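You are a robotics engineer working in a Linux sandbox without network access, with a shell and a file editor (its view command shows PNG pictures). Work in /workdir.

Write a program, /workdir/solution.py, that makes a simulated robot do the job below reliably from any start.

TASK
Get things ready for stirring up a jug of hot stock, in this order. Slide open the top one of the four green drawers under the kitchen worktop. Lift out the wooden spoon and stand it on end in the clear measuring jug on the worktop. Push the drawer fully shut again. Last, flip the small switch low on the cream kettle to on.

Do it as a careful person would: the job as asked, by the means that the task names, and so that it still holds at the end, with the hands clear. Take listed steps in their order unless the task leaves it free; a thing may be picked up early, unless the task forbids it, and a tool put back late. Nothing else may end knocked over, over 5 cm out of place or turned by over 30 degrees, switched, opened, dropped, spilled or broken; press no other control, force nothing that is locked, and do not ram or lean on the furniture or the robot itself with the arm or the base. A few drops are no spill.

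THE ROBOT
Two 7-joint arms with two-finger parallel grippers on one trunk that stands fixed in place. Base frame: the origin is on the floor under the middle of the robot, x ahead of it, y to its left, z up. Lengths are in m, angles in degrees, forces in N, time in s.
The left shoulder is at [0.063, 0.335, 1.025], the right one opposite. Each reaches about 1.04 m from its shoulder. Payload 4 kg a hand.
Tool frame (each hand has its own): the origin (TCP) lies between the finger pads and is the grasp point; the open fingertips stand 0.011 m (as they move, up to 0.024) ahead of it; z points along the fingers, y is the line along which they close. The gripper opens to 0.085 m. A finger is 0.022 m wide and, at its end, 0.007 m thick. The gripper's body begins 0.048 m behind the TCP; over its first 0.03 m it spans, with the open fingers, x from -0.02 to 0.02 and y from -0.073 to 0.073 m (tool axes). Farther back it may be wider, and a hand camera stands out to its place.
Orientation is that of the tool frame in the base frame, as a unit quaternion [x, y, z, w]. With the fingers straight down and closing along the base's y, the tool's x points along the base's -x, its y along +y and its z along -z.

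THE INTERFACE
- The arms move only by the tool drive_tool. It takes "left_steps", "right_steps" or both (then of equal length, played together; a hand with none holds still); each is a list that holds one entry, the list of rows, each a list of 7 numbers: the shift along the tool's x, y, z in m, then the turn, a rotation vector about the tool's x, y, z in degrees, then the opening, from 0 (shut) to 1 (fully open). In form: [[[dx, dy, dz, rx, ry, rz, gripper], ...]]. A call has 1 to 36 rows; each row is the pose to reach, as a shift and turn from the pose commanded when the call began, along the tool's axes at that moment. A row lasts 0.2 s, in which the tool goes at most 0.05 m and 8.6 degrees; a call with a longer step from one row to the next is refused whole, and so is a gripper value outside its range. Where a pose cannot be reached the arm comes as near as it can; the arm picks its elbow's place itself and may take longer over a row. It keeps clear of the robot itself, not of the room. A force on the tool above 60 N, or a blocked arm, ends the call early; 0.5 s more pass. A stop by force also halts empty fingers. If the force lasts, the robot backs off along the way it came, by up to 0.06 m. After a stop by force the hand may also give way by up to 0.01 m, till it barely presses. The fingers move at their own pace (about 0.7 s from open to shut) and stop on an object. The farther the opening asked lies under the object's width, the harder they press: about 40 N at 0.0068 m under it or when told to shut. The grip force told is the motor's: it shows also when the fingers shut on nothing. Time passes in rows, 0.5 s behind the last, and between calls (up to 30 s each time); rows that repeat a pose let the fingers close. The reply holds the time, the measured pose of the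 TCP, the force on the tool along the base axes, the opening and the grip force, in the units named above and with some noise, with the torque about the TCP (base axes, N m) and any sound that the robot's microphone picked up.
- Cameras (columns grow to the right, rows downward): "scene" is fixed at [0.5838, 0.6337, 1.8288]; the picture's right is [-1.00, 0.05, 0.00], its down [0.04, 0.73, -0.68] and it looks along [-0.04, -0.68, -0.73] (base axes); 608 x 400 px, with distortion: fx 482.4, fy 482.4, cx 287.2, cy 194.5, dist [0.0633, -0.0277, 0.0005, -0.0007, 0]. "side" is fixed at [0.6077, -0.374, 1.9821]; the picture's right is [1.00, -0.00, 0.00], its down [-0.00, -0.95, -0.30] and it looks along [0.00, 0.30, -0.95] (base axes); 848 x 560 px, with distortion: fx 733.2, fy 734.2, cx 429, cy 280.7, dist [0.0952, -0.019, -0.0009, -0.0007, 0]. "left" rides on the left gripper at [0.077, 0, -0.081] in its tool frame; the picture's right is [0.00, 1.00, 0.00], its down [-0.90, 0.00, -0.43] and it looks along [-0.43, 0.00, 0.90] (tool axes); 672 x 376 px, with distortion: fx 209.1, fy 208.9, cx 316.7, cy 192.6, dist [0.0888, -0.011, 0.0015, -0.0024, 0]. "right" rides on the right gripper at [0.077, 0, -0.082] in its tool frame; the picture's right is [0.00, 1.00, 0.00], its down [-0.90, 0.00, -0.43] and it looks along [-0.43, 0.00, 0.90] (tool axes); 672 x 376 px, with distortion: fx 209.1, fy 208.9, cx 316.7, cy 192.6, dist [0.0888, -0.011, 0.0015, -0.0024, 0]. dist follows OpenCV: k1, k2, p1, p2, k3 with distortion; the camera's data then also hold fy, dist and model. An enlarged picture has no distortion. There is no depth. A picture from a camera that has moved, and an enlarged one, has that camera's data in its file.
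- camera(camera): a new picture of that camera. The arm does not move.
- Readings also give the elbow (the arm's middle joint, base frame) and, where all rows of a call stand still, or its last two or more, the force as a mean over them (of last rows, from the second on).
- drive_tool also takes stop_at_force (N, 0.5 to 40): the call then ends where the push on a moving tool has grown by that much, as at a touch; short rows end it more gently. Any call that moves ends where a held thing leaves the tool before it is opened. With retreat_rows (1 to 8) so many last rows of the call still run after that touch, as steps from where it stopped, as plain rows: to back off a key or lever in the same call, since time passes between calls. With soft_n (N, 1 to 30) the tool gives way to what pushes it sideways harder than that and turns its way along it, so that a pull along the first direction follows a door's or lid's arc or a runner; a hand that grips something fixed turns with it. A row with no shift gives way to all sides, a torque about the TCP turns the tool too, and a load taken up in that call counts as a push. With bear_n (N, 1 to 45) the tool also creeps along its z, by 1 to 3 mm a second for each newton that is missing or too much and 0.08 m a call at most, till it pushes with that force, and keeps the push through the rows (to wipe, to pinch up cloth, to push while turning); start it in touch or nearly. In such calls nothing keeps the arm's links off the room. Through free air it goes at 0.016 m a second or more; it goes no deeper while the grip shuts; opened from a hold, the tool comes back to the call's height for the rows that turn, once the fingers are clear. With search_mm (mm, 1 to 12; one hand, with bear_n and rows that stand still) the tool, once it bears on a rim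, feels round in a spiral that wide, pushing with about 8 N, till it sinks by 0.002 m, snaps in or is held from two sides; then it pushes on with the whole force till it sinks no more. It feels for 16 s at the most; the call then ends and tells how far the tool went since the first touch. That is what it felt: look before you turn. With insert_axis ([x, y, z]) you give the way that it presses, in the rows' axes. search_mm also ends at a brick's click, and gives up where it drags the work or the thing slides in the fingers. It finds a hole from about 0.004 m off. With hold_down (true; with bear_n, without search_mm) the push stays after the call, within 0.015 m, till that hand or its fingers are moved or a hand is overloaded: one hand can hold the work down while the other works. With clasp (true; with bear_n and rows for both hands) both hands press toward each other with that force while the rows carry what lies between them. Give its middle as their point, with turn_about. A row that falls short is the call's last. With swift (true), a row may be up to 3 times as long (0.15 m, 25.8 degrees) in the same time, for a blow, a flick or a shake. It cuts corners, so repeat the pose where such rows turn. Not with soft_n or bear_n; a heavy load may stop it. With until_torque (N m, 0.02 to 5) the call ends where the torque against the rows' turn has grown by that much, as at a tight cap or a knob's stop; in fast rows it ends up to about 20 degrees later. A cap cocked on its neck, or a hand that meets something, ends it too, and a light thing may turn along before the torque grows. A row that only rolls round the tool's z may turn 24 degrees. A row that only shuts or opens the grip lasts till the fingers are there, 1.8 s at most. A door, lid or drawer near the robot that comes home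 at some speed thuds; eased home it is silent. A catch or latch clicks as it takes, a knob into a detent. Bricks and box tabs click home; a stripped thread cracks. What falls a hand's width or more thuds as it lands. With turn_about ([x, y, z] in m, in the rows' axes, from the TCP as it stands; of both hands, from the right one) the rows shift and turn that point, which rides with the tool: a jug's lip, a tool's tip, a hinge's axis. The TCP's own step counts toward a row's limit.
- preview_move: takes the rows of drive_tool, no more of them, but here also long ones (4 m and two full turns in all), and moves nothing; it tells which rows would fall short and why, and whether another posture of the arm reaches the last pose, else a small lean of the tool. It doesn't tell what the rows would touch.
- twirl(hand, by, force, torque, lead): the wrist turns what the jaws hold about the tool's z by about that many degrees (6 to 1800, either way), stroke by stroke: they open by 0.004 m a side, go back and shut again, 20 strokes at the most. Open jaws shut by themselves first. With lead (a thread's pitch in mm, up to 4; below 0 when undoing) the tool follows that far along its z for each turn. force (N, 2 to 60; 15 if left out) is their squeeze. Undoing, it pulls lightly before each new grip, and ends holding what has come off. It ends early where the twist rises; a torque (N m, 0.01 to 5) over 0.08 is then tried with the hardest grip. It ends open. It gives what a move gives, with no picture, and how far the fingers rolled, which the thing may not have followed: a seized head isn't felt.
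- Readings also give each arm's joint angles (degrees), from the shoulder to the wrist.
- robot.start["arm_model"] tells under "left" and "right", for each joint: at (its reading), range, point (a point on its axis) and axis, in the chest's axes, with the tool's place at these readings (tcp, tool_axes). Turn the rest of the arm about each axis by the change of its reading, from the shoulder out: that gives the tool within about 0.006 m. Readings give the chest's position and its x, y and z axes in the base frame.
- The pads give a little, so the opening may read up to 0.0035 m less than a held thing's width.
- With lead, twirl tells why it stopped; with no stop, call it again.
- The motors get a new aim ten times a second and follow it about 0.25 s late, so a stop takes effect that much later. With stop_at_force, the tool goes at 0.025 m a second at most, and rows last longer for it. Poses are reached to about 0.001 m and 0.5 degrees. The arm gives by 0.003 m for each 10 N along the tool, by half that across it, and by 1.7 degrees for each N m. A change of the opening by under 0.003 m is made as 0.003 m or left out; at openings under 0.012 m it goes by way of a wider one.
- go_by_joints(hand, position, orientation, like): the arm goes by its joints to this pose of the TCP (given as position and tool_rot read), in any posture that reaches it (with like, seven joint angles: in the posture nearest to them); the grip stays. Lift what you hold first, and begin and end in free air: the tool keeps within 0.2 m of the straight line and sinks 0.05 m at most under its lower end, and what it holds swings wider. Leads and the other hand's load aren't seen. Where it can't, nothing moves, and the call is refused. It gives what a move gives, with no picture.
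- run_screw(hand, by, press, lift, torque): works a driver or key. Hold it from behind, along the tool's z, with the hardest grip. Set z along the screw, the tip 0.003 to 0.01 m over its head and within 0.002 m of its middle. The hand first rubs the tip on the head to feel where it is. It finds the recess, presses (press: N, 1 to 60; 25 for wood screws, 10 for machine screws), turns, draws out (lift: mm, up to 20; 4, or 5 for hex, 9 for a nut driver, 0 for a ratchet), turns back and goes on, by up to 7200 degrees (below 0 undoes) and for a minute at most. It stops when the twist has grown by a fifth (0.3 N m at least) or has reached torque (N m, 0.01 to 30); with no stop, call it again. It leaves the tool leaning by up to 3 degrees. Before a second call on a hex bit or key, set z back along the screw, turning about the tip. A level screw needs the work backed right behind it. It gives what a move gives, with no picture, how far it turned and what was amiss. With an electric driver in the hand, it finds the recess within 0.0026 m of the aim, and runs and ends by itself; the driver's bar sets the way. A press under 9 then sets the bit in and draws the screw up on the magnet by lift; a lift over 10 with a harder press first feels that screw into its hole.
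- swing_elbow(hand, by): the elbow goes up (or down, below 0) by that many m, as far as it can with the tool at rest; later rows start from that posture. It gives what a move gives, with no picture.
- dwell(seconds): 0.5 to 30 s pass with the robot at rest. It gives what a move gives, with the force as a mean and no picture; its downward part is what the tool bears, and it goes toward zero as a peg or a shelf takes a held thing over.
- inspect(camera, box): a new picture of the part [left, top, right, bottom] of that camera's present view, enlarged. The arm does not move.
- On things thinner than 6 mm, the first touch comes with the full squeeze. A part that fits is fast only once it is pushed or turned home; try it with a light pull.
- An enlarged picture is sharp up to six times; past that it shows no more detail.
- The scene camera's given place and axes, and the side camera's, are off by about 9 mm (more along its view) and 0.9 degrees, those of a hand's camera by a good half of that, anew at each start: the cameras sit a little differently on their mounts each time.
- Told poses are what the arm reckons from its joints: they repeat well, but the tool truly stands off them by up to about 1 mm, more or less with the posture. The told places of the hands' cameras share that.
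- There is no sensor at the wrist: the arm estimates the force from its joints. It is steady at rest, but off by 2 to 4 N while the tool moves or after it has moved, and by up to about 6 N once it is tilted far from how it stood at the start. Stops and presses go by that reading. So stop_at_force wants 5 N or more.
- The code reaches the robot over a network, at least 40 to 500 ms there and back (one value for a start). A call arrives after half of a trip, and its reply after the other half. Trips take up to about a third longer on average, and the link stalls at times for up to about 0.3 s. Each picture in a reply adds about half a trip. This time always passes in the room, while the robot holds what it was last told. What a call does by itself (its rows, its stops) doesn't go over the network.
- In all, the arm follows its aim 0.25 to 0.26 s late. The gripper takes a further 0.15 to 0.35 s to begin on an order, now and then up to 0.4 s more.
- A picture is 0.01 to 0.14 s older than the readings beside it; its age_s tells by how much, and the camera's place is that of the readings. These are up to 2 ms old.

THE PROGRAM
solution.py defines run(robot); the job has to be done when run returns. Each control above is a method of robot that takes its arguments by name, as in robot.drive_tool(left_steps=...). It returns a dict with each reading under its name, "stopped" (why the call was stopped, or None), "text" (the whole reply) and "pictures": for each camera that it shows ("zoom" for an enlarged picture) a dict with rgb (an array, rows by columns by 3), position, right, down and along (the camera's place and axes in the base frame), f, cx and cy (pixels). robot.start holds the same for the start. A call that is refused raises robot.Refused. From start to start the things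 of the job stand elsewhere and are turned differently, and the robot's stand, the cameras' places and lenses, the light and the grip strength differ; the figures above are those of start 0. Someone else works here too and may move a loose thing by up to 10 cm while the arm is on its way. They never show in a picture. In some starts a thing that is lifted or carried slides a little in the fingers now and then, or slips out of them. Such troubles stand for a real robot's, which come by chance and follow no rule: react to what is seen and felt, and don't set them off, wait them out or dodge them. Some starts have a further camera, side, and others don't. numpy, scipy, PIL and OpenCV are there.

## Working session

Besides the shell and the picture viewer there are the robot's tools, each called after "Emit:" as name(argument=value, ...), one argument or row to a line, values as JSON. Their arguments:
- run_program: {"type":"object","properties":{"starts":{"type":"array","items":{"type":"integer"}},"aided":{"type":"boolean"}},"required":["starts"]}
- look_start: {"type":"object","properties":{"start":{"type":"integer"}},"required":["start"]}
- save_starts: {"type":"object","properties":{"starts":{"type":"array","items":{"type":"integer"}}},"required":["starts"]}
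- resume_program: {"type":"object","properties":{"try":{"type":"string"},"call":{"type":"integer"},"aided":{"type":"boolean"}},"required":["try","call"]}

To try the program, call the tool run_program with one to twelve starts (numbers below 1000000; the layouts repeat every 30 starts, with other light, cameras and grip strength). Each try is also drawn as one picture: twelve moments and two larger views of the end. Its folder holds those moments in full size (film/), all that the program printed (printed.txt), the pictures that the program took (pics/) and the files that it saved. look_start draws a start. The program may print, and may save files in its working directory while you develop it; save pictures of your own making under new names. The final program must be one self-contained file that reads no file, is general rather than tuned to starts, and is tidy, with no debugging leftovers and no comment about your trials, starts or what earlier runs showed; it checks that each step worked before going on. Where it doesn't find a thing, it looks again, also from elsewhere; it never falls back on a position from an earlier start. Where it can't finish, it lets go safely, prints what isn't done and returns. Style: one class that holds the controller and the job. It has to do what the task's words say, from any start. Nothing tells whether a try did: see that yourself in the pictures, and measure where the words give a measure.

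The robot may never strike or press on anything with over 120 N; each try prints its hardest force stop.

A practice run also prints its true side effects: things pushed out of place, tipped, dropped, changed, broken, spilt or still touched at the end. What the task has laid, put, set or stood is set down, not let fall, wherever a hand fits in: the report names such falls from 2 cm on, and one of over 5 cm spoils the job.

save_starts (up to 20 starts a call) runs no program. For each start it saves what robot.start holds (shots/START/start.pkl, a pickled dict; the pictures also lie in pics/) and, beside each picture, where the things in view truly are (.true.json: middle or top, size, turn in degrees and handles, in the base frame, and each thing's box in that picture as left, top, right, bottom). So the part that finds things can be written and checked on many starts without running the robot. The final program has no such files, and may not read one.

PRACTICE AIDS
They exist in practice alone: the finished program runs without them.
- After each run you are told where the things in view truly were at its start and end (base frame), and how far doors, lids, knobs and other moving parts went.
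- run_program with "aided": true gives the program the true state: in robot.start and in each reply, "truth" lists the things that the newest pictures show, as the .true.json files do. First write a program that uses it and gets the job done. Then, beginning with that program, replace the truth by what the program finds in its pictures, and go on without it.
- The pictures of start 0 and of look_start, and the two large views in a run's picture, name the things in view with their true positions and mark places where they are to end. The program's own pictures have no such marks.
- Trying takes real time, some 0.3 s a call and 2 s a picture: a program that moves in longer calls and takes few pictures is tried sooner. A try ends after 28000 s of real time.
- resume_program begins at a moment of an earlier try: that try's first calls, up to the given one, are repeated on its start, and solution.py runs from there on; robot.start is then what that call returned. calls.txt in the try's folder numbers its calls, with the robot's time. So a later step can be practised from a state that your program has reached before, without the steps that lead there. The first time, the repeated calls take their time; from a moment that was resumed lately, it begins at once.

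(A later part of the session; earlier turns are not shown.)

```bash
cd /workdir; cat > truth.py <<'E'
import json,glob,pickle
def truth(s):
    out={}
    for f in glob.glob(f'shots/{s}/pics/*.true.json'):
        for t in json.load(open(f))['things']:
            out[t['name']]=t
    return out
def start(s): return pickle.load(open(f'shots/{s}/start.pkl','rb'))
if __name__=='__main__':
    for s in range(40):
        T=truth(s); S=start(s)
        d=T.get('top new unit drawer');j=T.get('measuring jug');k=T.get('kettle switch')
        print(s,'side' in S['pictures'],list(T.keys()) if len(T)!=3 else '', 'D',d['handles'][0],d['axis'],d['shut_open'],'J',j['centre'],j['yaw'],j['size'],'K',k['handles'][0],k['axis'],k['pivot'],k['shut_open'])
E
python3 truth.py; python3 -c "
from truth import *
for s in range(40):
    S=start(s);p=S['pictures']
    print(s,S['left_position'],S['right_position'],S['chest position'],p['scene']['position'],p['scene']['along'],p['scene']['rgb'].shape,p['scene']['f'],p['left']['f'],p['left']['rgb'].shape,p['side']['position'] if 'side' in p else '')
"
```

```text
0 True  D [0.73, 0.095, 0.796] [-1.0, 0.0, 0.0] [0.0, 0.475] J [0.797, -0.18, 0.982] 90.0 [0.173, 0.12, 0.145] K [0.907, -0.122, 0.952] [0.77, -0.64, 0.0] [0.935, -0.088, 0.948] [0.0, 14.0]
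1 True ['top new unit drawer', 'measuring jug', 'kettle switch', 'microwave power dial', 'slice of bread', 'side plate', 'milk jug', 'microwave door', 'microwave timer dial', 'mug'] D [0.661, 0.159, 0.796] [-0.71, -0.71, 0.0] [0.0, 0.475] J [0.903, 0.012, 0.982] 135.0 [0.173, 0.12, 0.145] K [0.94, 0.131, 0.952] [1.0, 0.09, 0.0] [0.936, 0.175, 0.948] [0.0, 14.0]
2 True  D [0.477, -0.484, 0.796] [-0.71, 0.71, 0.0] [0.0, 0.475] J [0.33, -0.726, 0.982] 45.0 [0.173, 0.12, 0.145] K [0.449, -0.763, 0.952] [0.08, -1.0, 0.0] [0.493, -0.759, 0.948] [0.0, 14.0]
3 True ['top new unit drawer', 'measuring jug', 'kettle switch', 'teaspoon', 'toaster browning dial', 'toaster cancel button', 'kettle lid', 'toaster lever', 'microwave power dial', 'mug'] D [0.48, 0.045, 0.796] [-1.0, 0.0, 0.0] [0.0, 0.475] J [0.547, -0.23, 0.982] 90.0 [0.173, 0.12, 0.145] K [0.657, -0.172, 0.952] [0.77, -0.64, 0.0] [0.685, -0.138, 0.948] [0.0, 14.0]
4 True  D [0.73, 0.095, 0.796] [-1.0, 0.0, 0.0] [0.0, 0.475] J [0.797, -0.18, 0.982] 90.0 [0.173, 0.12, 0.145] K [0.907, -0.122, 0.952] [0.76, -0.64, 0.0] [0.935, -0.088, 0.948] [0.0, 14.0]
5 True ['top new unit drawer', 'measuring jug', 'kettle switch', 'microwave power dial', 'microwave timer dial', 'mug', 'toaster cancel button', 'toaster browning dial', 'toaster lever', 'teaspoon', 'milk jug'] D [0.52, 0.159, 0.796] [-0.71, -0.71, 0.0] [0.0, 0.475] J [0.762, 0.012, 0.982] 135.0 [0.173, 0.12, 0.145] K [0.798, 0.131, 0.952] [1.0, 0.09, 0.0] [0.795, 0.175, 0.948] [0.0, 14.0]
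6 True  D [0.78, 0.145, 0.796] [-1.0, 0.0, 0.0] [0.0, 0.475] J [0.847, -0.13, 0.982] 90.0 [0.173, 0.12, 0.145] K [0.957, -0.072, 0.952] [0.77, -0.64, 0.0] [0.985, -0.038, 0.948] [0.0, 14.0]
7 True  D [0.68, 0.145, 0.796] [-1.0, 0.0, 0.0] [0.0, 0.475] J [0.747, -0.13, 0.982] 90.0 [0.173, 0.12, 0.145] K [0.857, -0.072, 0.952] [0.76, -0.64, 0.0] [0.885, -0.038, 0.948] [0.0, 14.0]
8 True ['top new unit drawer', 'measuring jug', 'kettle switch', 'microwave power dial', 'microwave timer dial', 'mug'] D [0.661, 0.159, 0.796] [-0.71, -0.71, 0.0] [0.0, 0.475] J [0.903, 0.012, 0.982] 135.0 [0.173, 0.12, 0.145] K [0.94, 0.131, 0.952] [1.0, 0.09, 0.0] [0.936, 0.175, 0.948] [0.0, 14.0]
9 True ['top new unit drawer', 'measuring jug', 'kettle switch', 'teaspoon'] D [0.513, -0.378, 0.796] [-0.71, 0.71, 0.0] [0.0, 0.475] J [0.365, -0.62, 0.982] 45.0 [0.173, 0.12, 0.145] K [0.484, -0.657, 0.952] [0.08, -1.0, 0.0] [0.528, -0.653, 0.948] [0.0, 14.0]
10 True  D [0.63, 0.095, 0.796] [-1.0, 0.0, 0.0] [0.0, 0.475] J [0.697, -0.18, 0.982] 90.0 [0.173, 0.12, 0.145] K [0.807, -0.122, 0.952] [0.77, -0.64, 0.0] [0.835, -0.088, 0.948] [0.0, 14.0]
11 True  D [0.68, -0.005, 0.796] [-1.0, 0.0, 0.0] [0.0, 0.475] J [0.747, -0.28, 0.982] 90.0 [0.173, 0.12, 0.145] K [0.857, -0.222, 0.952] [0.76, -0.64, 0.0] [0.885, -0.188, 0.948] [0.0, 14.0]
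12 True  D [0.68, 0.145, 0.796] [-1.0, 0.0, 0.0] [0.0, 0.475] J [0.747, -0.13, 0.982] 90.0 [0.173, 0.12, 0.145] K [0.857, -0.072, 0.952] [0.76, -0.64, 0.0] [0.885, -0.038, 0.948] [0.0, 14.0]
13 True  D [0.73, 0.095, 0.796] [-1.0, 0.0, 0.0] [0.0, 0.475] J [0.797, -0.18, 0.982] 90.0 [0.173, 0.12, 0.145] K [0.907, -0.122, 0.952] [0.77, -0.64, 0.0] [0.935, -0.088, 0.948] [0.0, 14.0]
14 True  D [0.68, 0.095, 0.796] [-1.0, 0.0, 0.0] [0.0, 0.475] J [0.747, -0.18, 0.982] 90.0 [0.173, 0.12, 0.145] K [0.857, -0.122, 0.952] [0.76, -0.64, 0.0] [0.885, -0.088, 0.948] [0.0, 14.0]
15 True  D [0.68, 0.045, 0.796] [-1.0, 0.0, 0.0] [0.0, 0.475] J [0.747, -0.23, 0.982] 90.0 [0.173, 0.12, 0.145] K [0.857, -0.172, 0.952] [0.77, -0.64, 0.0] [0.885, -0.138, 0.948] [0.0, 14.0]
16 True  D [0.68, 0.145, 0.796] [-1.0, 0.0, 0.0] [0.0, 0.475] J [0.747, -0.13, 0.982] 90.0 [0.173, 0.12, 0.145] K [0.857, -0.072, 0.952] [0.76, -0.64, 0.0] [0.885, -0.038, 0.948] [0.0, 14.0]
17 True  D [0.83, 0.195, 0.796] [-1.0, 0.0, 0.0] [0.0, 0.475] J [0.897, -0.08, 0.982] 90.0 [0.173, 0.12, 0.145] K [1.007, -0.022, 0.952] [0.77, -0.64, 0.0] [1.035, 0.012, 0.948] [0.0, 14.0]
18 True ['top new unit drawer', 'measuring jug', 'kettle switch', 'microwave power dial', 'toaster browning dial', 'toaster cancel button', 'teaspoon', 'mug', 'toaster lever', 'microwave timer dial'] D [0.52, 0.159, 0.796] [-0.71, -0.71, 0.0] [0.0, 0.475] J [0.762, 0.012, 0.982] 135.0 [0.173, 0.12, 0.145] K [0.798, 0.131, 0.952] [1.0, 0.09, 0.0] [0.795, 0.175, 0.948] [0.0, 14.0]
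19 True  D [0.68, 0.245, 0.796] [-1.0, 0.0, 0.0] [0.0, 0.475] J [0.747, -0.03, 0.982] 90.0 [0.173, 0.12, 0.145] K [0.857, 0.028, 0.952] [0.76, -0.64, 0.0] [0.885, 0.062, 0.948] [0.0, 14.0]
20 True ['top new unit drawer', 'measuring jug', 'kettle switch', 'microwave power dial', 'toaster cancel button', 'toaster browning dial', 'mug', 'microwave timer dial', 'teaspoon', 'toaster lever'] D [0.52, 0.159, 0.796] [-0.71, -0.71, 0.0] [0.0, 0.475] J [0.762, 0.012, 0.982] 135.0 [0.173, 0.12, 0.145] K [0.798, 0.131, 0.952] [1.0, 0.09, 0.0] [0.795, 0.175, 0.948] [0.0, 14.0]
21 True  D [0.63, 0.095, 0.796] [-1.0, 0.0, 0.0] [0.0, 0.475] J [0.697, -0.18, 0.982] 90.0 [0.173, 0.12, 0.145] K [0.807, -0.122, 0.952] [0.77, -0.64, 0.0] [0.835, -0.088, 0.948] [0.0, 14.0]
22 True  D [0.63, 0.095, 0.796] [-1.0, 0.0, 0.0] [0.0, 0.475] J [0.697, -0.18, 0.982] 90.0 [0.173, 0.12, 0.145] K [0.807, -0.122, 0.952] [0.77, -0.64, 0.0] [0.835, -0.088, 0.948] [0.0, 14.0]
23 True  D [0.73, -0.005, 0.796] [-1.0, 0.0, 0.0] [0.0, 0.475] J [0.797, -0.28, 0.982] 90.0 [0.173, 0.12, 0.145] K [0.907, -0.222, 0.952] [0.76, -0.64, 0.0] [0.935, -0.188, 0.948] [0.0, 14.0]
24 True  D [0.796, -0.025, 0.796] [-0.71, 0.71, 0.0] [0.0, 0.475] J [0.648, -0.267, 0.982] 45.0 [0.173, 0.12, 0.145] K [0.767, -0.303, 0.952] [0.08, -1.0, 0.0] [0.811, -0.3, 0.948] [0.0, 14.0]
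25 True  D [0.63, 0.195, 0.796] [-1.0, 0.0, 0.0] [0.0, 0.475] J [0.697, -0.08, 0.982] 90.0 [0.173, 0.12, 0.145] K [0.807, -0.022, 0.952] [0.76, -0.64, 0.0] [0.835, 0.012, 0.948] [0.0, 14.0]
26 True  D [0.58, 0.145, 0.796] [-1.0, 0.0, 0.0] [0.0, 0.475] J [0.647, -0.13, 0.982] 90.0 [0.173, 0.12, 0.145] K [0.757, -0.072, 0.952] [0.77, -0.64, 0.0] [0.785, -0.038, 0.948] [0.0, 14.0]
27 True ['top new unit drawer', 'measuring jug', 'kettle switch', 'teaspoon'] D [0.513, -0.449, 0.796] [-0.71, 0.71, 0.0] [0.0, 0.475] J [0.389, -0.64, 0.982] 51.0 [0.173, 0.12, 0.145] K [0.484, -0.728, 0.952] [0.08, -1.0, 0.0] [0.528, -0.724, 0.948] [0.0, 14.0]
28 True  D [0.63, 0.095, 0.796] [-1.0, 0.0, 0.0] [0.0, 0.475] J [0.697, -0.18, 0.982] 90.0 [0.173, 0.12, 0.145] K [0.807, -0.122, 0.952] [0.77, -0.64, 0.0] [0.835, -0.088, 0.948] [0.0, 14.0]
29 True ['top new unit drawer', 'measuring jug', 'kettle switch', 'microwave power dial', 'toaster browning dial', 'teaspoon', 'toaster cancel button', 'mug'] D [0.52, 0.23, 0.796] [-0.71, -0.71, 0.0] [0.0, 0.475] J [0.762, 0.082, 0.982] 135.0 [0.173, 0.12, 0.145] K [0.798, 0.201, 0.952] [1.0, 0.09, 0.0] [0.795, 0.245, 0.948] [0.0, 14.0]
30 True  D [0.73, 0.095, 0.796] [-1.0, 0.0, 0.0] [0.0, 0.475] J [0.797, -0.18, 0.982] 90.0 [0.173, 0.12, 0.145] K [0.907, -0.122, 0.952] [0.77, -0.64, 0.0] [0.935, -0.088, 0.948] [0.0, 14.0]
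31 True ['top new unit drawer', 'measuring jug', 'kettle switch', 'microwave power dial', 'microwave timer dial'] D [0.661, 0.159, 0.796] [-0.71, -0.71, 0.0] [0.0, 0.475] J [0.903, 0.012, 0.982] 135.0 [0.173, 0.12, 0.145] K [0.94, 0.131, 0.952] [1.0, 0.09, 0.0] [0.936, 0.175, 0.948] [0.0, 14.0]
32 True ['top new unit drawer', 'measuring jug', 'kettle switch', 'teaspoon'] D [0.477, -0.484, 0.796] [-0.71, 0.71, 0.0] [0.0, 0.475] J [0.33, -0.726, 0.982] 45.0 [0.173, 0.12, 0.145] K [0.449, -0.763, 0.952] [0.08, -1.0, 0.0] [0.493, -0.759, 0.948] [0.0, 14.0]
33 True ['top new unit drawer', 'measuring jug', 'kettle switch', 'teaspoon', 'toaster browning dial', 'toaster cancel button', 'toaster lever', 'microwave power dial', 'mug', 'kettle lid'] D [0.48, 0.045, 0.796] [-1.0, 0.0, 0.0] [0.0, 0.475] J [0.547, -0.23, 0.982] 90.0 [0.173, 0.12, 0.145] K [0.657, -0.172, 0.952] [0.77, -0.64, 0.0] [0.685, -0.138, 0.948] [0.0, 14.0]
34 True  D [0.73, 0.095, 0.796] [-1.0, 0.0, 0.0] [0.0, 0.475] J [0.797, -0.18, 0.982] 90.0 [0.173, 0.12, 0.145] K [0.907, -0.122, 0.952] [0.77, -0.64, 0.0] [0.935, -0.088, 0.948] [0.0, 14.0]
35 True ['top new unit drawer', 'measuring jug', 'kettle switch', 'toaster browning dial', 'toaster cancel button', 'teaspoon', 'mug', 'toaster lever', 'microwave timer dial'] D [0.52, 0.159, 0.796] [-0.71, -0.71, 0.0] [0.0, 0.475] J [0.762, 0.012, 0.982] 135.0 [0.173, 0.12, 0.145] K [0.798, 0.131, 0.952] [1.0, 0.09, 0.0] [0.795, 0.175, 0.948] [0.0, 14.0]
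36 True  D [0.78, 0.145, 0.796] [-1.0, 0.0, 0.0] [0.0, 0.475] J [0.847, -0.13, 0.982] 90.0 [0.173, 0.12, 0.145] K [0.957, -0.072, 0.952] [0.76, -0.64, 0.0] [0.985, -0.038, 0.948] [0.0, 14.0]
37 True  D [0.68, 0.145, 0.796] [-1.0, 0.0, 0.0] [0.0, 0.475] J [0.747, -0.13, 0.982] 90.0 [0.173, 0.12, 0.145] K [0.857, -0.072, 0.952] [0.76, -0.64, 0.0] [0.885, -0.038, 0.948] [0.0, 14.0]
38 True ['top new unit drawer', 'measuring jug', 'kettle switch', 'microwave power dial', 'milk jug', 'slice of bread', 'side plate', 'microwave door', 'microwave timer dial', 'microwave turntable', 'mug'] D [0.661, 0.159, 0.796] [-0.71, -0.71, 0.0] [0.0, 0.475] J [0.903, 0.012, 0.982] 135.0 [0.173, 0.12, 0.145] K [0.94, 0.131, 0.952] [1.0, 0.09, 0.0] [0.936, 0.175, 0.948] [0.0, 14.0]
39 True ['top new unit drawer', 'measuring jug', 'kettle switch', 'teaspoon', 'kettle lid'] D [0.513, -0.378, 0.796] [-0.71, 0.71, 0.0] [0.0, 0.475] J [0.365, -0.62, 0.982] 45.0 [0.173, 0.12, 0.145] K [0.484, -0.657, 0.952] [0.08, -1.0, 0.0] [0.528, -0.653, 0.948] [0.0, 14.0]
0 [0.3516, 0.1332, 1.2466] [0.3351, -0.1706, 1.2463] [-0.0, 0.0001, 1.0248] [0.5838 0.6337 1.8288] [-0.035  -0.6818 -0.7307] (400, 608, 3) 482.4 209.1 (376, 672, 3) [ 0.6077 -0.374   1.9821]
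1 [0.2869, 0.5968, 1.2461] [0.3486, -0.1416, 1.2461] [0.0001, -0.0, 1.0247] [ 0.4084 -0.5341  1.8287] [ 0.1982  0.6032 -0.7726] (400, 608, 3) 490.7 209.1 (376, 672, 3) [0.6071 0.009  2.1093]
2 [0.3738, 0.3352, 1.1292] [0.2521, -0.3839, 1.2458] [0.0, 0.0001, 1.0248] [-0.3922 -0.7379  2.2382] [ 0.521   0.2842 -0.8048] (400, 608, 3) 546.3 209.1 (376, 672, 3) [ 0.1568 -0.361   2.1734]
3 [0.3545, 0.1277, 1.2462] [0.3425, -0.1549, 1.2463] [0.0, 0.0001, 1.0247] [0.3613 0.5811 1.8413] [ 0.033  -0.6639 -0.7471] (400, 608, 3) 450.3 209.1 (376, 672, 3) [0.2447 0.0171 2.0445]
4 [0.3617, 0.103, 1.246] [0.3356, -0.1697, 1.2459] [0.0002, -0.0002, 1.0248] [ 0.5828 -0.772   1.7785] [ 0.0157  0.7145 -0.6994] (400, 608, 3) 546.3 209.1 (376, 672, 3) [0.387  0.031  2.0577]
5 [0.3039, 0.2212, 1.2737] [0.3676, -0.0799, 1.2461] [0.0002, 0.0001, 1.0249] [ 0.8601 -0.53    1.9327] [-0.3868  0.5157 -0.7645] (400, 608, 3) 546.3 209.1 (376, 672, 3) [ 0.1146 -0.0496  2.0808]
6 [0.3452, 0.1502, 1.2455] [0.3416, -0.1576, 1.2457] [0.0001, 0.0, 1.0248] [ 0.6547 -0.7365  1.8573] [-0.0389  0.6946 -0.7183] (400, 608, 3) 546.3 209.1 (376, 672, 3) [0.6253 0.1412 2.1641]
7 [0.328, 0.1838, 1.2464] [0.3563, -0.1217, 1.2459] [-0.0, -0.0, 1.0246] [0.5461 0.7737 1.7245] [-0.0557 -0.7832 -0.6192] (400, 608, 3) 503.8 209.1 (376, 672, 3) [ 0.2864 -0.199   2.0264]
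8 [0.3264, 0.1867, 1.2458] [0.3554, -0.124, 1.2451] [0.0, -0.0001, 1.0249] [ 1.1782 -0.5302  1.6757] [-0.5495  0.5917 -0.5899] (400, 608, 3) 546.3 209.1 (376, 672, 3) [ 0.5811 -0.2144  2.0318]
9 [0.3738, 0.3353, 1.1294] [0.257, -0.3809, 1.2458] [-0.0, 0.0001, 1.0248] [1.0993 0.344  1.6944] [-0.713  -0.4575 -0.5313] (400, 608, 3) 516.9 209.1 (376, 672, 3) [ 0.4076 -0.0681  2.1416]
10 [0.3466, 0.1481, 1.2463] [0.3364, -0.1674, 1.2466] [0.0, -0.0, 1.0247] [0.4564 0.6438 1.7886] [-0.0169 -0.7281 -0.6853] (400, 608, 3) 513.0 209.1 (376, 672, 3) [ 0.4861 -0.2385  2.0539]
11 [0.3684, 0.0753, 1.2459] [0.3224, -0.1938, 1.2459] [0.0, 0.0002, 1.0249] [0.4452 0.669  1.8096] [ 0.0345 -0.7309 -0.6817] (400, 608, 3) 451.2 209.1 (376, 672, 3) [ 0.4287 -0.3272  2.0755]
12 [0.3403, 0.1613, 1.2459] [0.3475, -0.1443, 1.2459] [0.0001, 0.0, 1.0247] [ 0.5132 -0.7344  1.8294] [ 0.0281  0.6933 -0.7201] (400, 608, 3) 546.3 209.1 (376, 672, 3) [ 0.593  -0.1235  2.1092]
13 [0.3549, 0.1277, 1.2459] [0.3295, -0.1811, 1.2456] [0.0, 0.0001, 1.0247] [0.1993 0.7414 1.771 ] [ 0.3551 -0.7012 -0.6183] (400, 608, 3) 467.8 209.1 (376, 672, 3) [ 0.5979 -0.0529  2.1961]
14 [0.3598, 0.1087, 1.2463] [0.3492, -0.1388, 1.2464] [-0.0002, 0.0, 1.0247] [0.171  0.562  1.9249] [ 0.2499 -0.5976 -0.7619] (400, 608, 3) 460.4 209.1 (376, 672, 3) [ 0.4772 -0.0677  2.1698]
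15 [0.3594, 0.1096, 1.2461] [0.3347, -0.1719, 1.2462] [-0.0001, -0.0001, 1.0247] [ 0.5649 -0.8463  1.8266] [-0.0124  0.6947 -0.7191] (400, 608, 3) 546.3 209.1 (376, 672, 3) [0.4891 0.2451 2.0741]
16 [0.3563, 0.1214, 1.2455] [0.3504, -0.1374, 1.2462] [-0.0001, -0.0001, 1.0249] [-0.0392  0.9945  1.7712] [ 0.4267 -0.745  -0.5127] (400, 608, 3) 546.3 209.1 (376, 672, 3) [ 0.2551 -0.0779  2.0413]
17 [0.3375, 0.1662, 1.2459] [0.3629, -0.0996, 1.2461] [0.0001, -0.0002, 1.0248] [0.2484 0.876  1.6225] [ 0.2877 -0.8099 -0.5111] (400, 608, 3) 469.1 209.1 (376, 672, 3) [ 0.481  -0.1985  2.1474]
18 [0.3358, 0.17, 1.2458] [0.3542, -0.1267, 1.2458] [0.0002, 0.0, 1.0248] [ 1.3221 -0.8064  1.8584] [-0.5963  0.5901 -0.5443] (400, 608, 3) 546.3 209.1 (376, 672, 3) [ 0.7095 -0.2933  2.0428]
19 [0.3231, 0.1924, 1.2468] [0.3698, -0.0639, 1.246] [0.0002, 0.0002, 1.0249] [0.1882 0.664  1.867 ] [ 0.3    -0.5994 -0.7421] (400, 608, 3) 458.7 209.1 (376, 672, 3) [ 0.5761 -0.1181  2.1075]
20 [0.3227, 0.1946, 1.246] [0.3587, -0.1134, 1.246] [-0.0, -0.0, 1.0248] [ 1.0507 -0.6142  1.6287] [-0.552   0.6442 -0.5294] (400, 608, 3) 546.3 209.1 (376, 672, 3) [ 0.5317 -0.0273  2.0757]
21 [0.3423, 0.1559, 1.2462] [0.349, -0.14, 1.2461] [0.0, 0.0001, 1.0247] [0.2866 0.758  1.6107] [ 0.2405 -0.8139 -0.5289] (400, 608, 3) 451.7 209.1 (376, 672, 3) [ 0.4218 -0.0365  2.073 ]
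22 [0.3407, 0.1599, 1.246] [0.3431, -0.1547, 1.2457] [-0.0001, -0.0001, 1.0247] [0.4642 1.0019 2.146 ] [ 0.03   -0.7055 -0.708 ] (400, 608, 3) 546.3 209.1 (376, 672, 3) [ 0.5111 -0.0629  2.1883]
23 [0.3551, 0.1242, 1.2461] [0.3205, -0.1969, 1.2462] [-0.0, -0.0001, 1.0247] [0.4182 0.9843 1.9289] [ 0.0751 -0.7948 -0.6022] (400, 608, 3) 546.3 209.1 (376, 672, 3) [ 0.309  -0.251   2.0452]
24 [0.3642, 0.0947, 1.2459] [0.3081, -0.216, 1.2459] [-0.0001, 0.0001, 1.0249] [0.9754 0.5117 1.9203] [-0.4224 -0.4914 -0.7617] (400, 608, 3) 501.5 209.1 (376, 672, 3) [ 0.2829 -0.2982  2.0802]
25 [0.3309, 0.1789, 1.2734] [0.3643, -0.0917, 1.2455] [0.0, -0.0, 1.0248] [0.4293 0.8431 1.6585] [ 0.003  -0.8241 -0.5664] (400, 608, 3) 487.2 209.1 (376, 672, 3) [ 1.0320e-01 -1.7000e-03  1.9669e+00]
26 [0.3388, 0.1632, 1.2461] [0.3548, -0.1251, 1.246] [0.0, 0.0, 1.0247] [ 0.4618 -0.7334  1.7139] [-0.009   0.7584 -0.6518] (400, 608, 3) 546.3 209.1 (376, 672, 3) [ 0.4866 -0.0751  2.0447]
27 [0.3738, 0.335, 1.1294] [0.2929, -0.3554, 1.2466] [-0.0001, 0.0, 1.0249] [-0.1406 -0.555   1.9912] [ 0.4952  0.2356 -0.8362] (400, 608, 3) 483.2 209.1 (376, 672, 3) [ 0.3916 -0.4047  2.2138]
28 [0.3415, 0.1566, 1.2461] [0.3461, -0.146, 1.2461] [0.0001, 0.0001, 1.025] [0.5448 0.8973 1.7106] [-0.0891 -0.7988 -0.5949] (400, 608, 3) 448.8 209.1 (376, 672, 3) [ 0.4523 -0.2309  2.1029]
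29 [0.3194, 0.1988, 1.2464] [0.3747, -0.0375, 1.246] [-0.0002, -0.0002, 1.0247] [-0.3167  0.5742  2.159 ] [ 0.5862 -0.3658 -0.7229] (400, 608, 3) 546.3 209.1 (376, 672, 3) [0.4081 0.171  2.1816]
30 [0.3586, 0.1129, 1.2461] [0.3523, -0.1319, 1.2462] [-0.0001, 0.0, 1.0246] [0.6522 0.7277 1.7369] [-0.1028 -0.7569 -0.6454] (400, 608, 3) 473.6 209.1 (376, 672, 3) [ 0.3766 -0.061   2.0298]
31 [0.3086, 0.2152, 1.2712] [0.368, -0.0772, 1.2456] [0.0001, -0.0, 1.0249] [ 0.3763 -0.5257  1.8311] [ 0.2299  0.5871 -0.7762] (400, 608, 3) 469.3 209.1 (376, 672, 3) [0.4122 0.0477 2.0564]
32 [0.3738, 0.335, 1.1295] [0.2882, -0.3584, 1.2463] [-0.0, 0.0001, 1.0247] [-0.3748 -0.831   2.2162] [ 0.5118  0.3381 -0.7898] (400, 608, 3) 546.3 209.1 (376, 672, 3) [ 0.2593 -0.2009  2.1849]
33 [0.3552, 0.1246, 1.2458] [0.31, -0.2129, 1.2457] [-0.0, 0.0001, 1.0249] [ 0.1742 -1.0349  1.9107] [ 0.117   0.7578 -0.642 ] (400, 608, 3) 546.3 209.1 (376, 672, 3) [ 0.3861 -0.2487  2.0222]
34 [0.3416, 0.1586, 1.2466] [0.3328, -0.1767, 1.2457] [0.0, 0.0002, 1.0246] [ 0.5858 -0.9324  1.5598] [ 0.0044  0.9037 -0.428 ] (400, 608, 3) 546.3 209.1 (376, 672, 3) [ 0.5868 -0.327   2.0473]
35 [0.3341, 0.172, 1.2461] [0.3679, -0.0798, 1.2456] [0.0002, -0.0, 1.0249] [-0.1314  0.6661  1.7051] [ 0.5713 -0.6033 -0.5565] (400, 608, 3) 503.8 209.1 (376, 672, 3) [ 0.6083 -0.2766  2.1123]
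36 [0.3357, 0.1693, 1.246] [0.3609, -0.1045, 1.2458] [0.0001, 0.0001, 1.0248] [0.565  0.902  2.2224] [-0.0117 -0.639  -0.7691] (400, 608, 3) 546.3 209.1 (376, 672, 3) [ 0.4873 -0.2278  2.1221]
37 [0.3308, 0.1793, 1.2458] [0.3572, -0.1164, 1.2723] [-0.0001, -0.0, 1.0248] [0.3874 0.551  1.9012] [ 0.1143 -0.599  -0.7926] (400, 608, 3) 497.4 209.1 (376, 672, 3) [ 0.3903 -0.0705  2.0698]
38 [0.2942, 0.5899, 1.246] [0.3483, -0.1419, 1.2456] [-0.0, -0.0, 1.0247] [ 0.1739 -0.609   1.6416] [ 0.4242  0.6875 -0.5894] (400, 608, 3) 429.4 209.1 (376, 672, 3) [0.167  0.0445 2.0391]
39 [0.3742, 0.3355, 1.2461] [0.2912, -0.3557, 1.246] [-0.0001, 0.0, 1.0247] [1.0937 0.3816 1.6943] [-0.7097 -0.4722 -0.5229] (400, 608, 3) 521.4 209.1 (376, 672, 3) [0.4691 0.1023 2.1112]
```

```bash
cd /workdir; mkdir -p v; cat > mont.py <<'E'
import cv2,numpy as np
def mont(ims,cols,w=None,labels=None):
    out=[]
    for i,im in enumerate(ims):
        if w: im=cv2.resize(im,(w,int(im.shape[0]*w/im.shape[1])),interpolation=cv2.INTER_AREA if w<im.shape[1] else cv2.INTER_CUBIC)
        im=im.copy()
        if labels is not None: cv2.putText(im,str(labels[i]),(4,16),0,0.55,(0,255,255),2)
        out.append(im)
    H=max(i.shape[0] for i in out);W=max(i.shape[1] for i in out)
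    rows=(len(out)+cols-1)//cols
    M=np.zeros((rows*H,cols*W,3),np.uint8)
    for k,im in enumerate(out):
        r,c=divmod(k,cols);M[r*H:r*H+im.shape[0],c*W:c*W+im.shape[1]]=im
    return M
E
python3 -c "
from mont import *
L=[1,2,3,5,9,17,24,27,29]
cv2.imwrite('v/a.png',mont([cv2.imread(f'shots/{s}/pics/000_scene.png') for s in L],3,labels=L))
cv2.imwrite('v/b.png',mont([cv2.imread(f'shots/{s}/pics/000_side.png') for s in L],3,w=608,labels=L))
"
```

```text
(no output)
```

View /workdir/v/a.png

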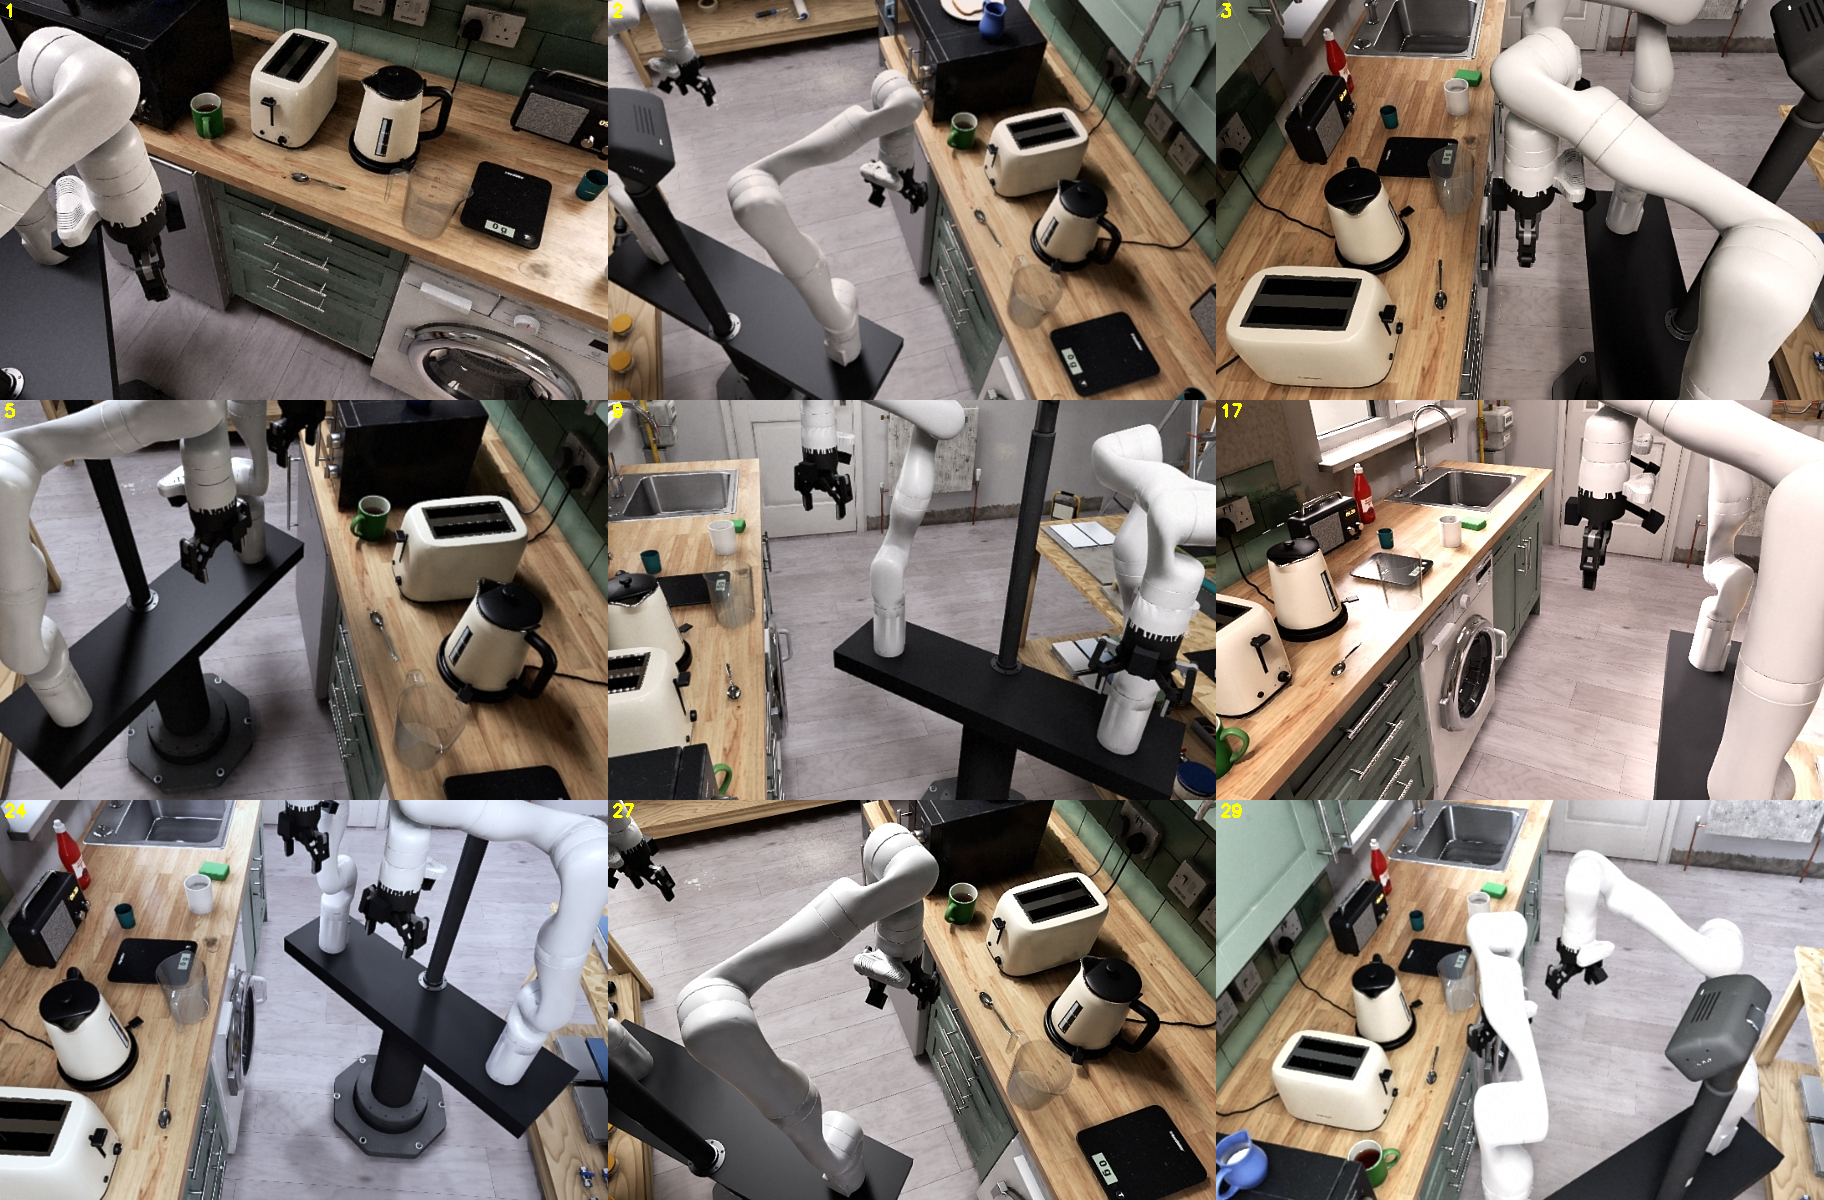

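View /workdir/v/b.png

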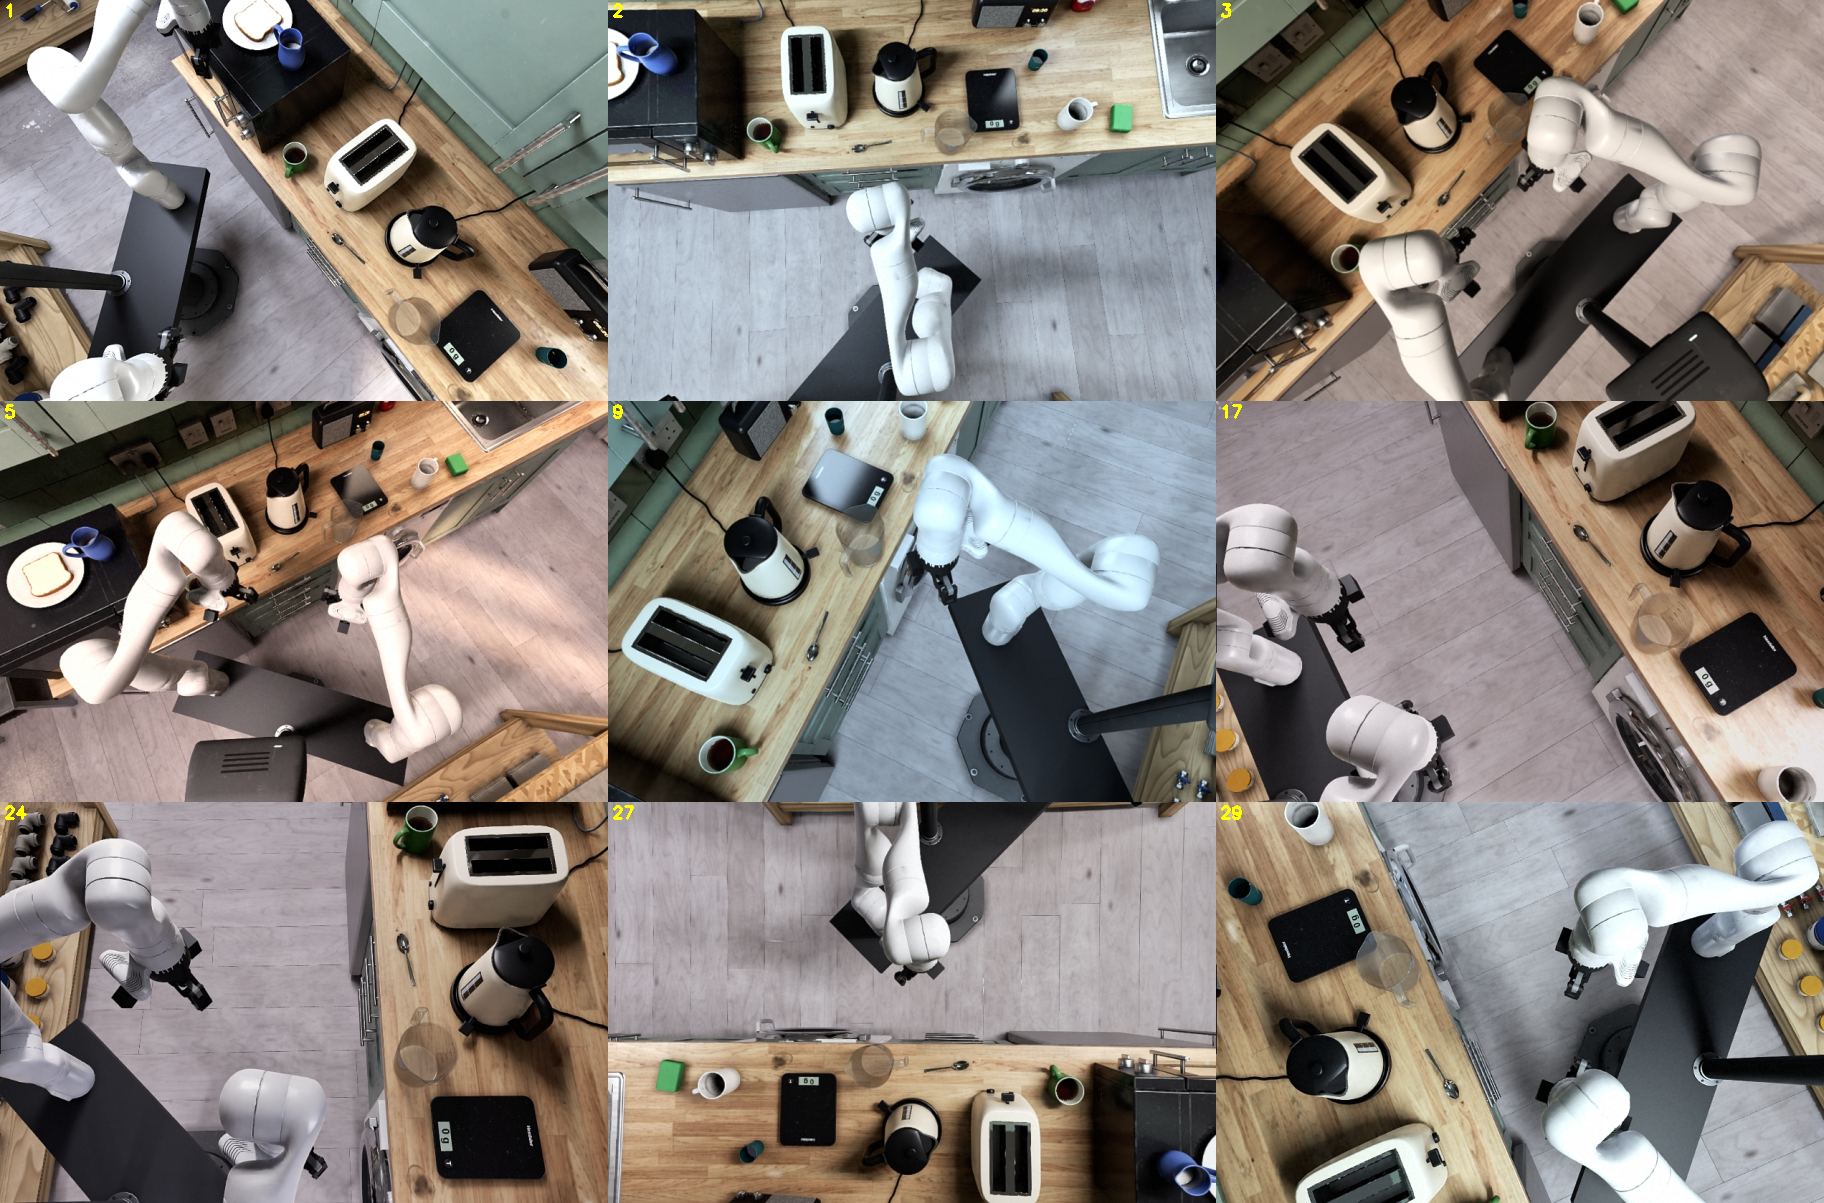

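```bash
cd /workdir; python3 -c "
from mont import *
L=[1,2,3,5,17,24]
cv2.imwrite('v/a.png',mont([cv2.imread(f'shots/{s}/pics/000_{c}.png') for s in L for c in ('left','right')],4,w=480,labels=[f'{s}{c}' for s in L for c in 'lr']))
"
python3 - <<'E'
from truth import *
seen={}
for s in range(40):
    for k,t in truth(s).items():
        if k not in seen: seen[k]=1; print(s,t)
E
```

```text
0 {'name': 'top new unit drawer', 'centre': [0.975, 0.095, 0.778], 'handles': [[0.73, 0.095, 0.796]], 'moves': 'slides', 'axis': [-1.0, 0.0, 0.0], 'now': 0.0, 'shut_open': [0.0, 0.475], 'box': [233, 246, 394, 270]}
0 {'name': 'measuring jug', 'centre': [0.797, -0.18, 0.982], 'size': [0.173, 0.12, 0.145], 'yaw': 90.0, 'tilt': 0, 'foot_top_z': [0.91, 1.055], 'handles': [[0.797, -0.1, 0.99]], 'box': [182, 309, 227, 371]}
0 {'name': 'kettle switch', 'centre': [0.91, -0.118, 0.948], 'handles': [[0.907, -0.122, 0.952]], 'moves': 'turns', 'axis': [0.77, -0.64, 0.0], 'pivot': [0.935, -0.088, 0.948], 'now': 0.0, 'shut_open': [0.0, 14.0], 'box': [217, 336, 236, 349]}
1 {'name': 'microwave power dial', 'centre': [0.355, 0.506, 1.104], 'handles': [[0.355, 0.505, 1.104]], 'moves': 'turns', 'axis': [0.71, 0.71, 0.0], 'pivot': [0.365, 0.515, 1.104], 'now': 180.0, 'shut_open': [0.0, 180.0], 'box': [225, 203, 263, 240]}
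1 {'name': 'slice of bread', 'centre': [0.379, 0.776, 1.193], 'corners': [[0.311, 0.773, 1.19], [0.384, 0.707, 1.193], [0.447, 0.788, 1.197], [0.377, 0.844, 1.189]], 'top_z': 1.199, 'box': [445, 237, 616, 344]}
1 {'name': 'side plate', 'centre': [0.379, 0.775, 1.19], 'size': [0.2, 0.197, 0.02], 'yaw': 135.0, 'tilt': 0, 'foot_top_z': [1.18, 1.2], 'box': [398, 210, 689, 390]}
1 {'name': 'milk jug', 'centre': [0.479, 0.674, 1.23], 'size': [0.115, 0.075, 0.1], 'yaw': 135.0, 'tilt': 0, 'foot_top_z': [1.18, 1.28], 'handles': [[0.441, 0.712, 1.244]], 'box': [346, 341, 415, 390]}
1 {'name': 'microwave door', 'centre': [0.212, 0.687, 1.051], 'handles': [[0.278, 0.548, 1.051]], 'moves': 'turns', 'axis': [0.0, 0.0, -1.0], 'pivot': [0.081, 0.799, 1.045], 'now': 0.0, 'shut_open': [0.0, 100.0], 'box': [259, -17, 645, 259]}
1 {'name': 'microwave timer dial', 'centre': [0.355, 0.506, 1.007], 'handles': [[0.355, 0.505, 1.007]], 'moves': 'turns', 'axis': [0.71, 0.71, 0.0], 'pivot': [0.365, 0.515, 1.007], 'now': 0.0, 'shut_open': [0.0, 300.0], 'box': [250, 176, 277, 202]}
1 {'name': 'mug', 'centre': [0.515, 0.444, 0.957], 'size': [0.116, 0.078, 0.095], 'yaw': -105.0, 'tilt': 0, 'foot_top_z': [0.91, 1.005], 'handles': [[0.501, 0.392, 0.965]], 'box': [218, 232, 236, 245]}
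3 {'name': 'teaspoon', 'centre': [0.548, 0.02, 0.917], 'size': [0.14, 0.029, 0.014], 'yaw': 100.0, 'tilt': 0, 'foot_top_z': [0.91, 0.924], 'handles': [[0.551, 0.001, 0.917]], 'box': [239, 215, 299, 228]}
3 {'name': 'toaster browning dial', 'centre': [0.609, 0.15, 0.948], 'handles': [[0.609, 0.15, 0.948]], 'moves': 'turns', 'axis': [1.0, 0.0, 0.0], 'pivot': [0.615, 0.15, 0.948], 'now': 100.0, 'shut_open': [0.0, 250.0], 'box': [320, 249, 331, 259]}
3 {'name': 'toaster cancel button', 'centre': [0.613, 0.21, 0.948], 'handles': [[0.611, 0.21, 0.948]], 'moves': 'slides', 'axis': [1.0, 0.0, 0.0], 'now': -0.0, 'shut_open': [0.0, 0.002], 'box': [348, 252, 354, 258]}
3 {'name': 'kettle lid', 'centre': [0.734, -0.086, 1.125], 'handles': [[0.727, -0.071, 1.148]], 'moves': 'turns', 'axis': [0.94, 0.34, 0.0], 'pivot': [0.753, -0.141, 1.125], 'now': -0.0, 'shut_open': [0.0, 82.0], 'box': [208, 376, 222, 391]}
3 {'name': 'toaster lever', 'centre': [0.719, 0.18, 1.036], 'handles': [[0.6, 0.18, 1.073]], 'moves': 'slides', 'axis': [0.0, 0.0, -1.0], 'now': -0.0, 'shut_open': [0.0, 0.076], 'box': [321, 292, 357, 355]}
38 {'name': 'microwave turntable', 'centre': [0.335, 0.798, 0.958], 'moves': 'turns', 'axis': [0.0, 0.0, 1.0], 'pivot': [0.335, 0.798, 0.95], 'now': 0.0, 'shut_open': [0.0, 90.0]}
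```

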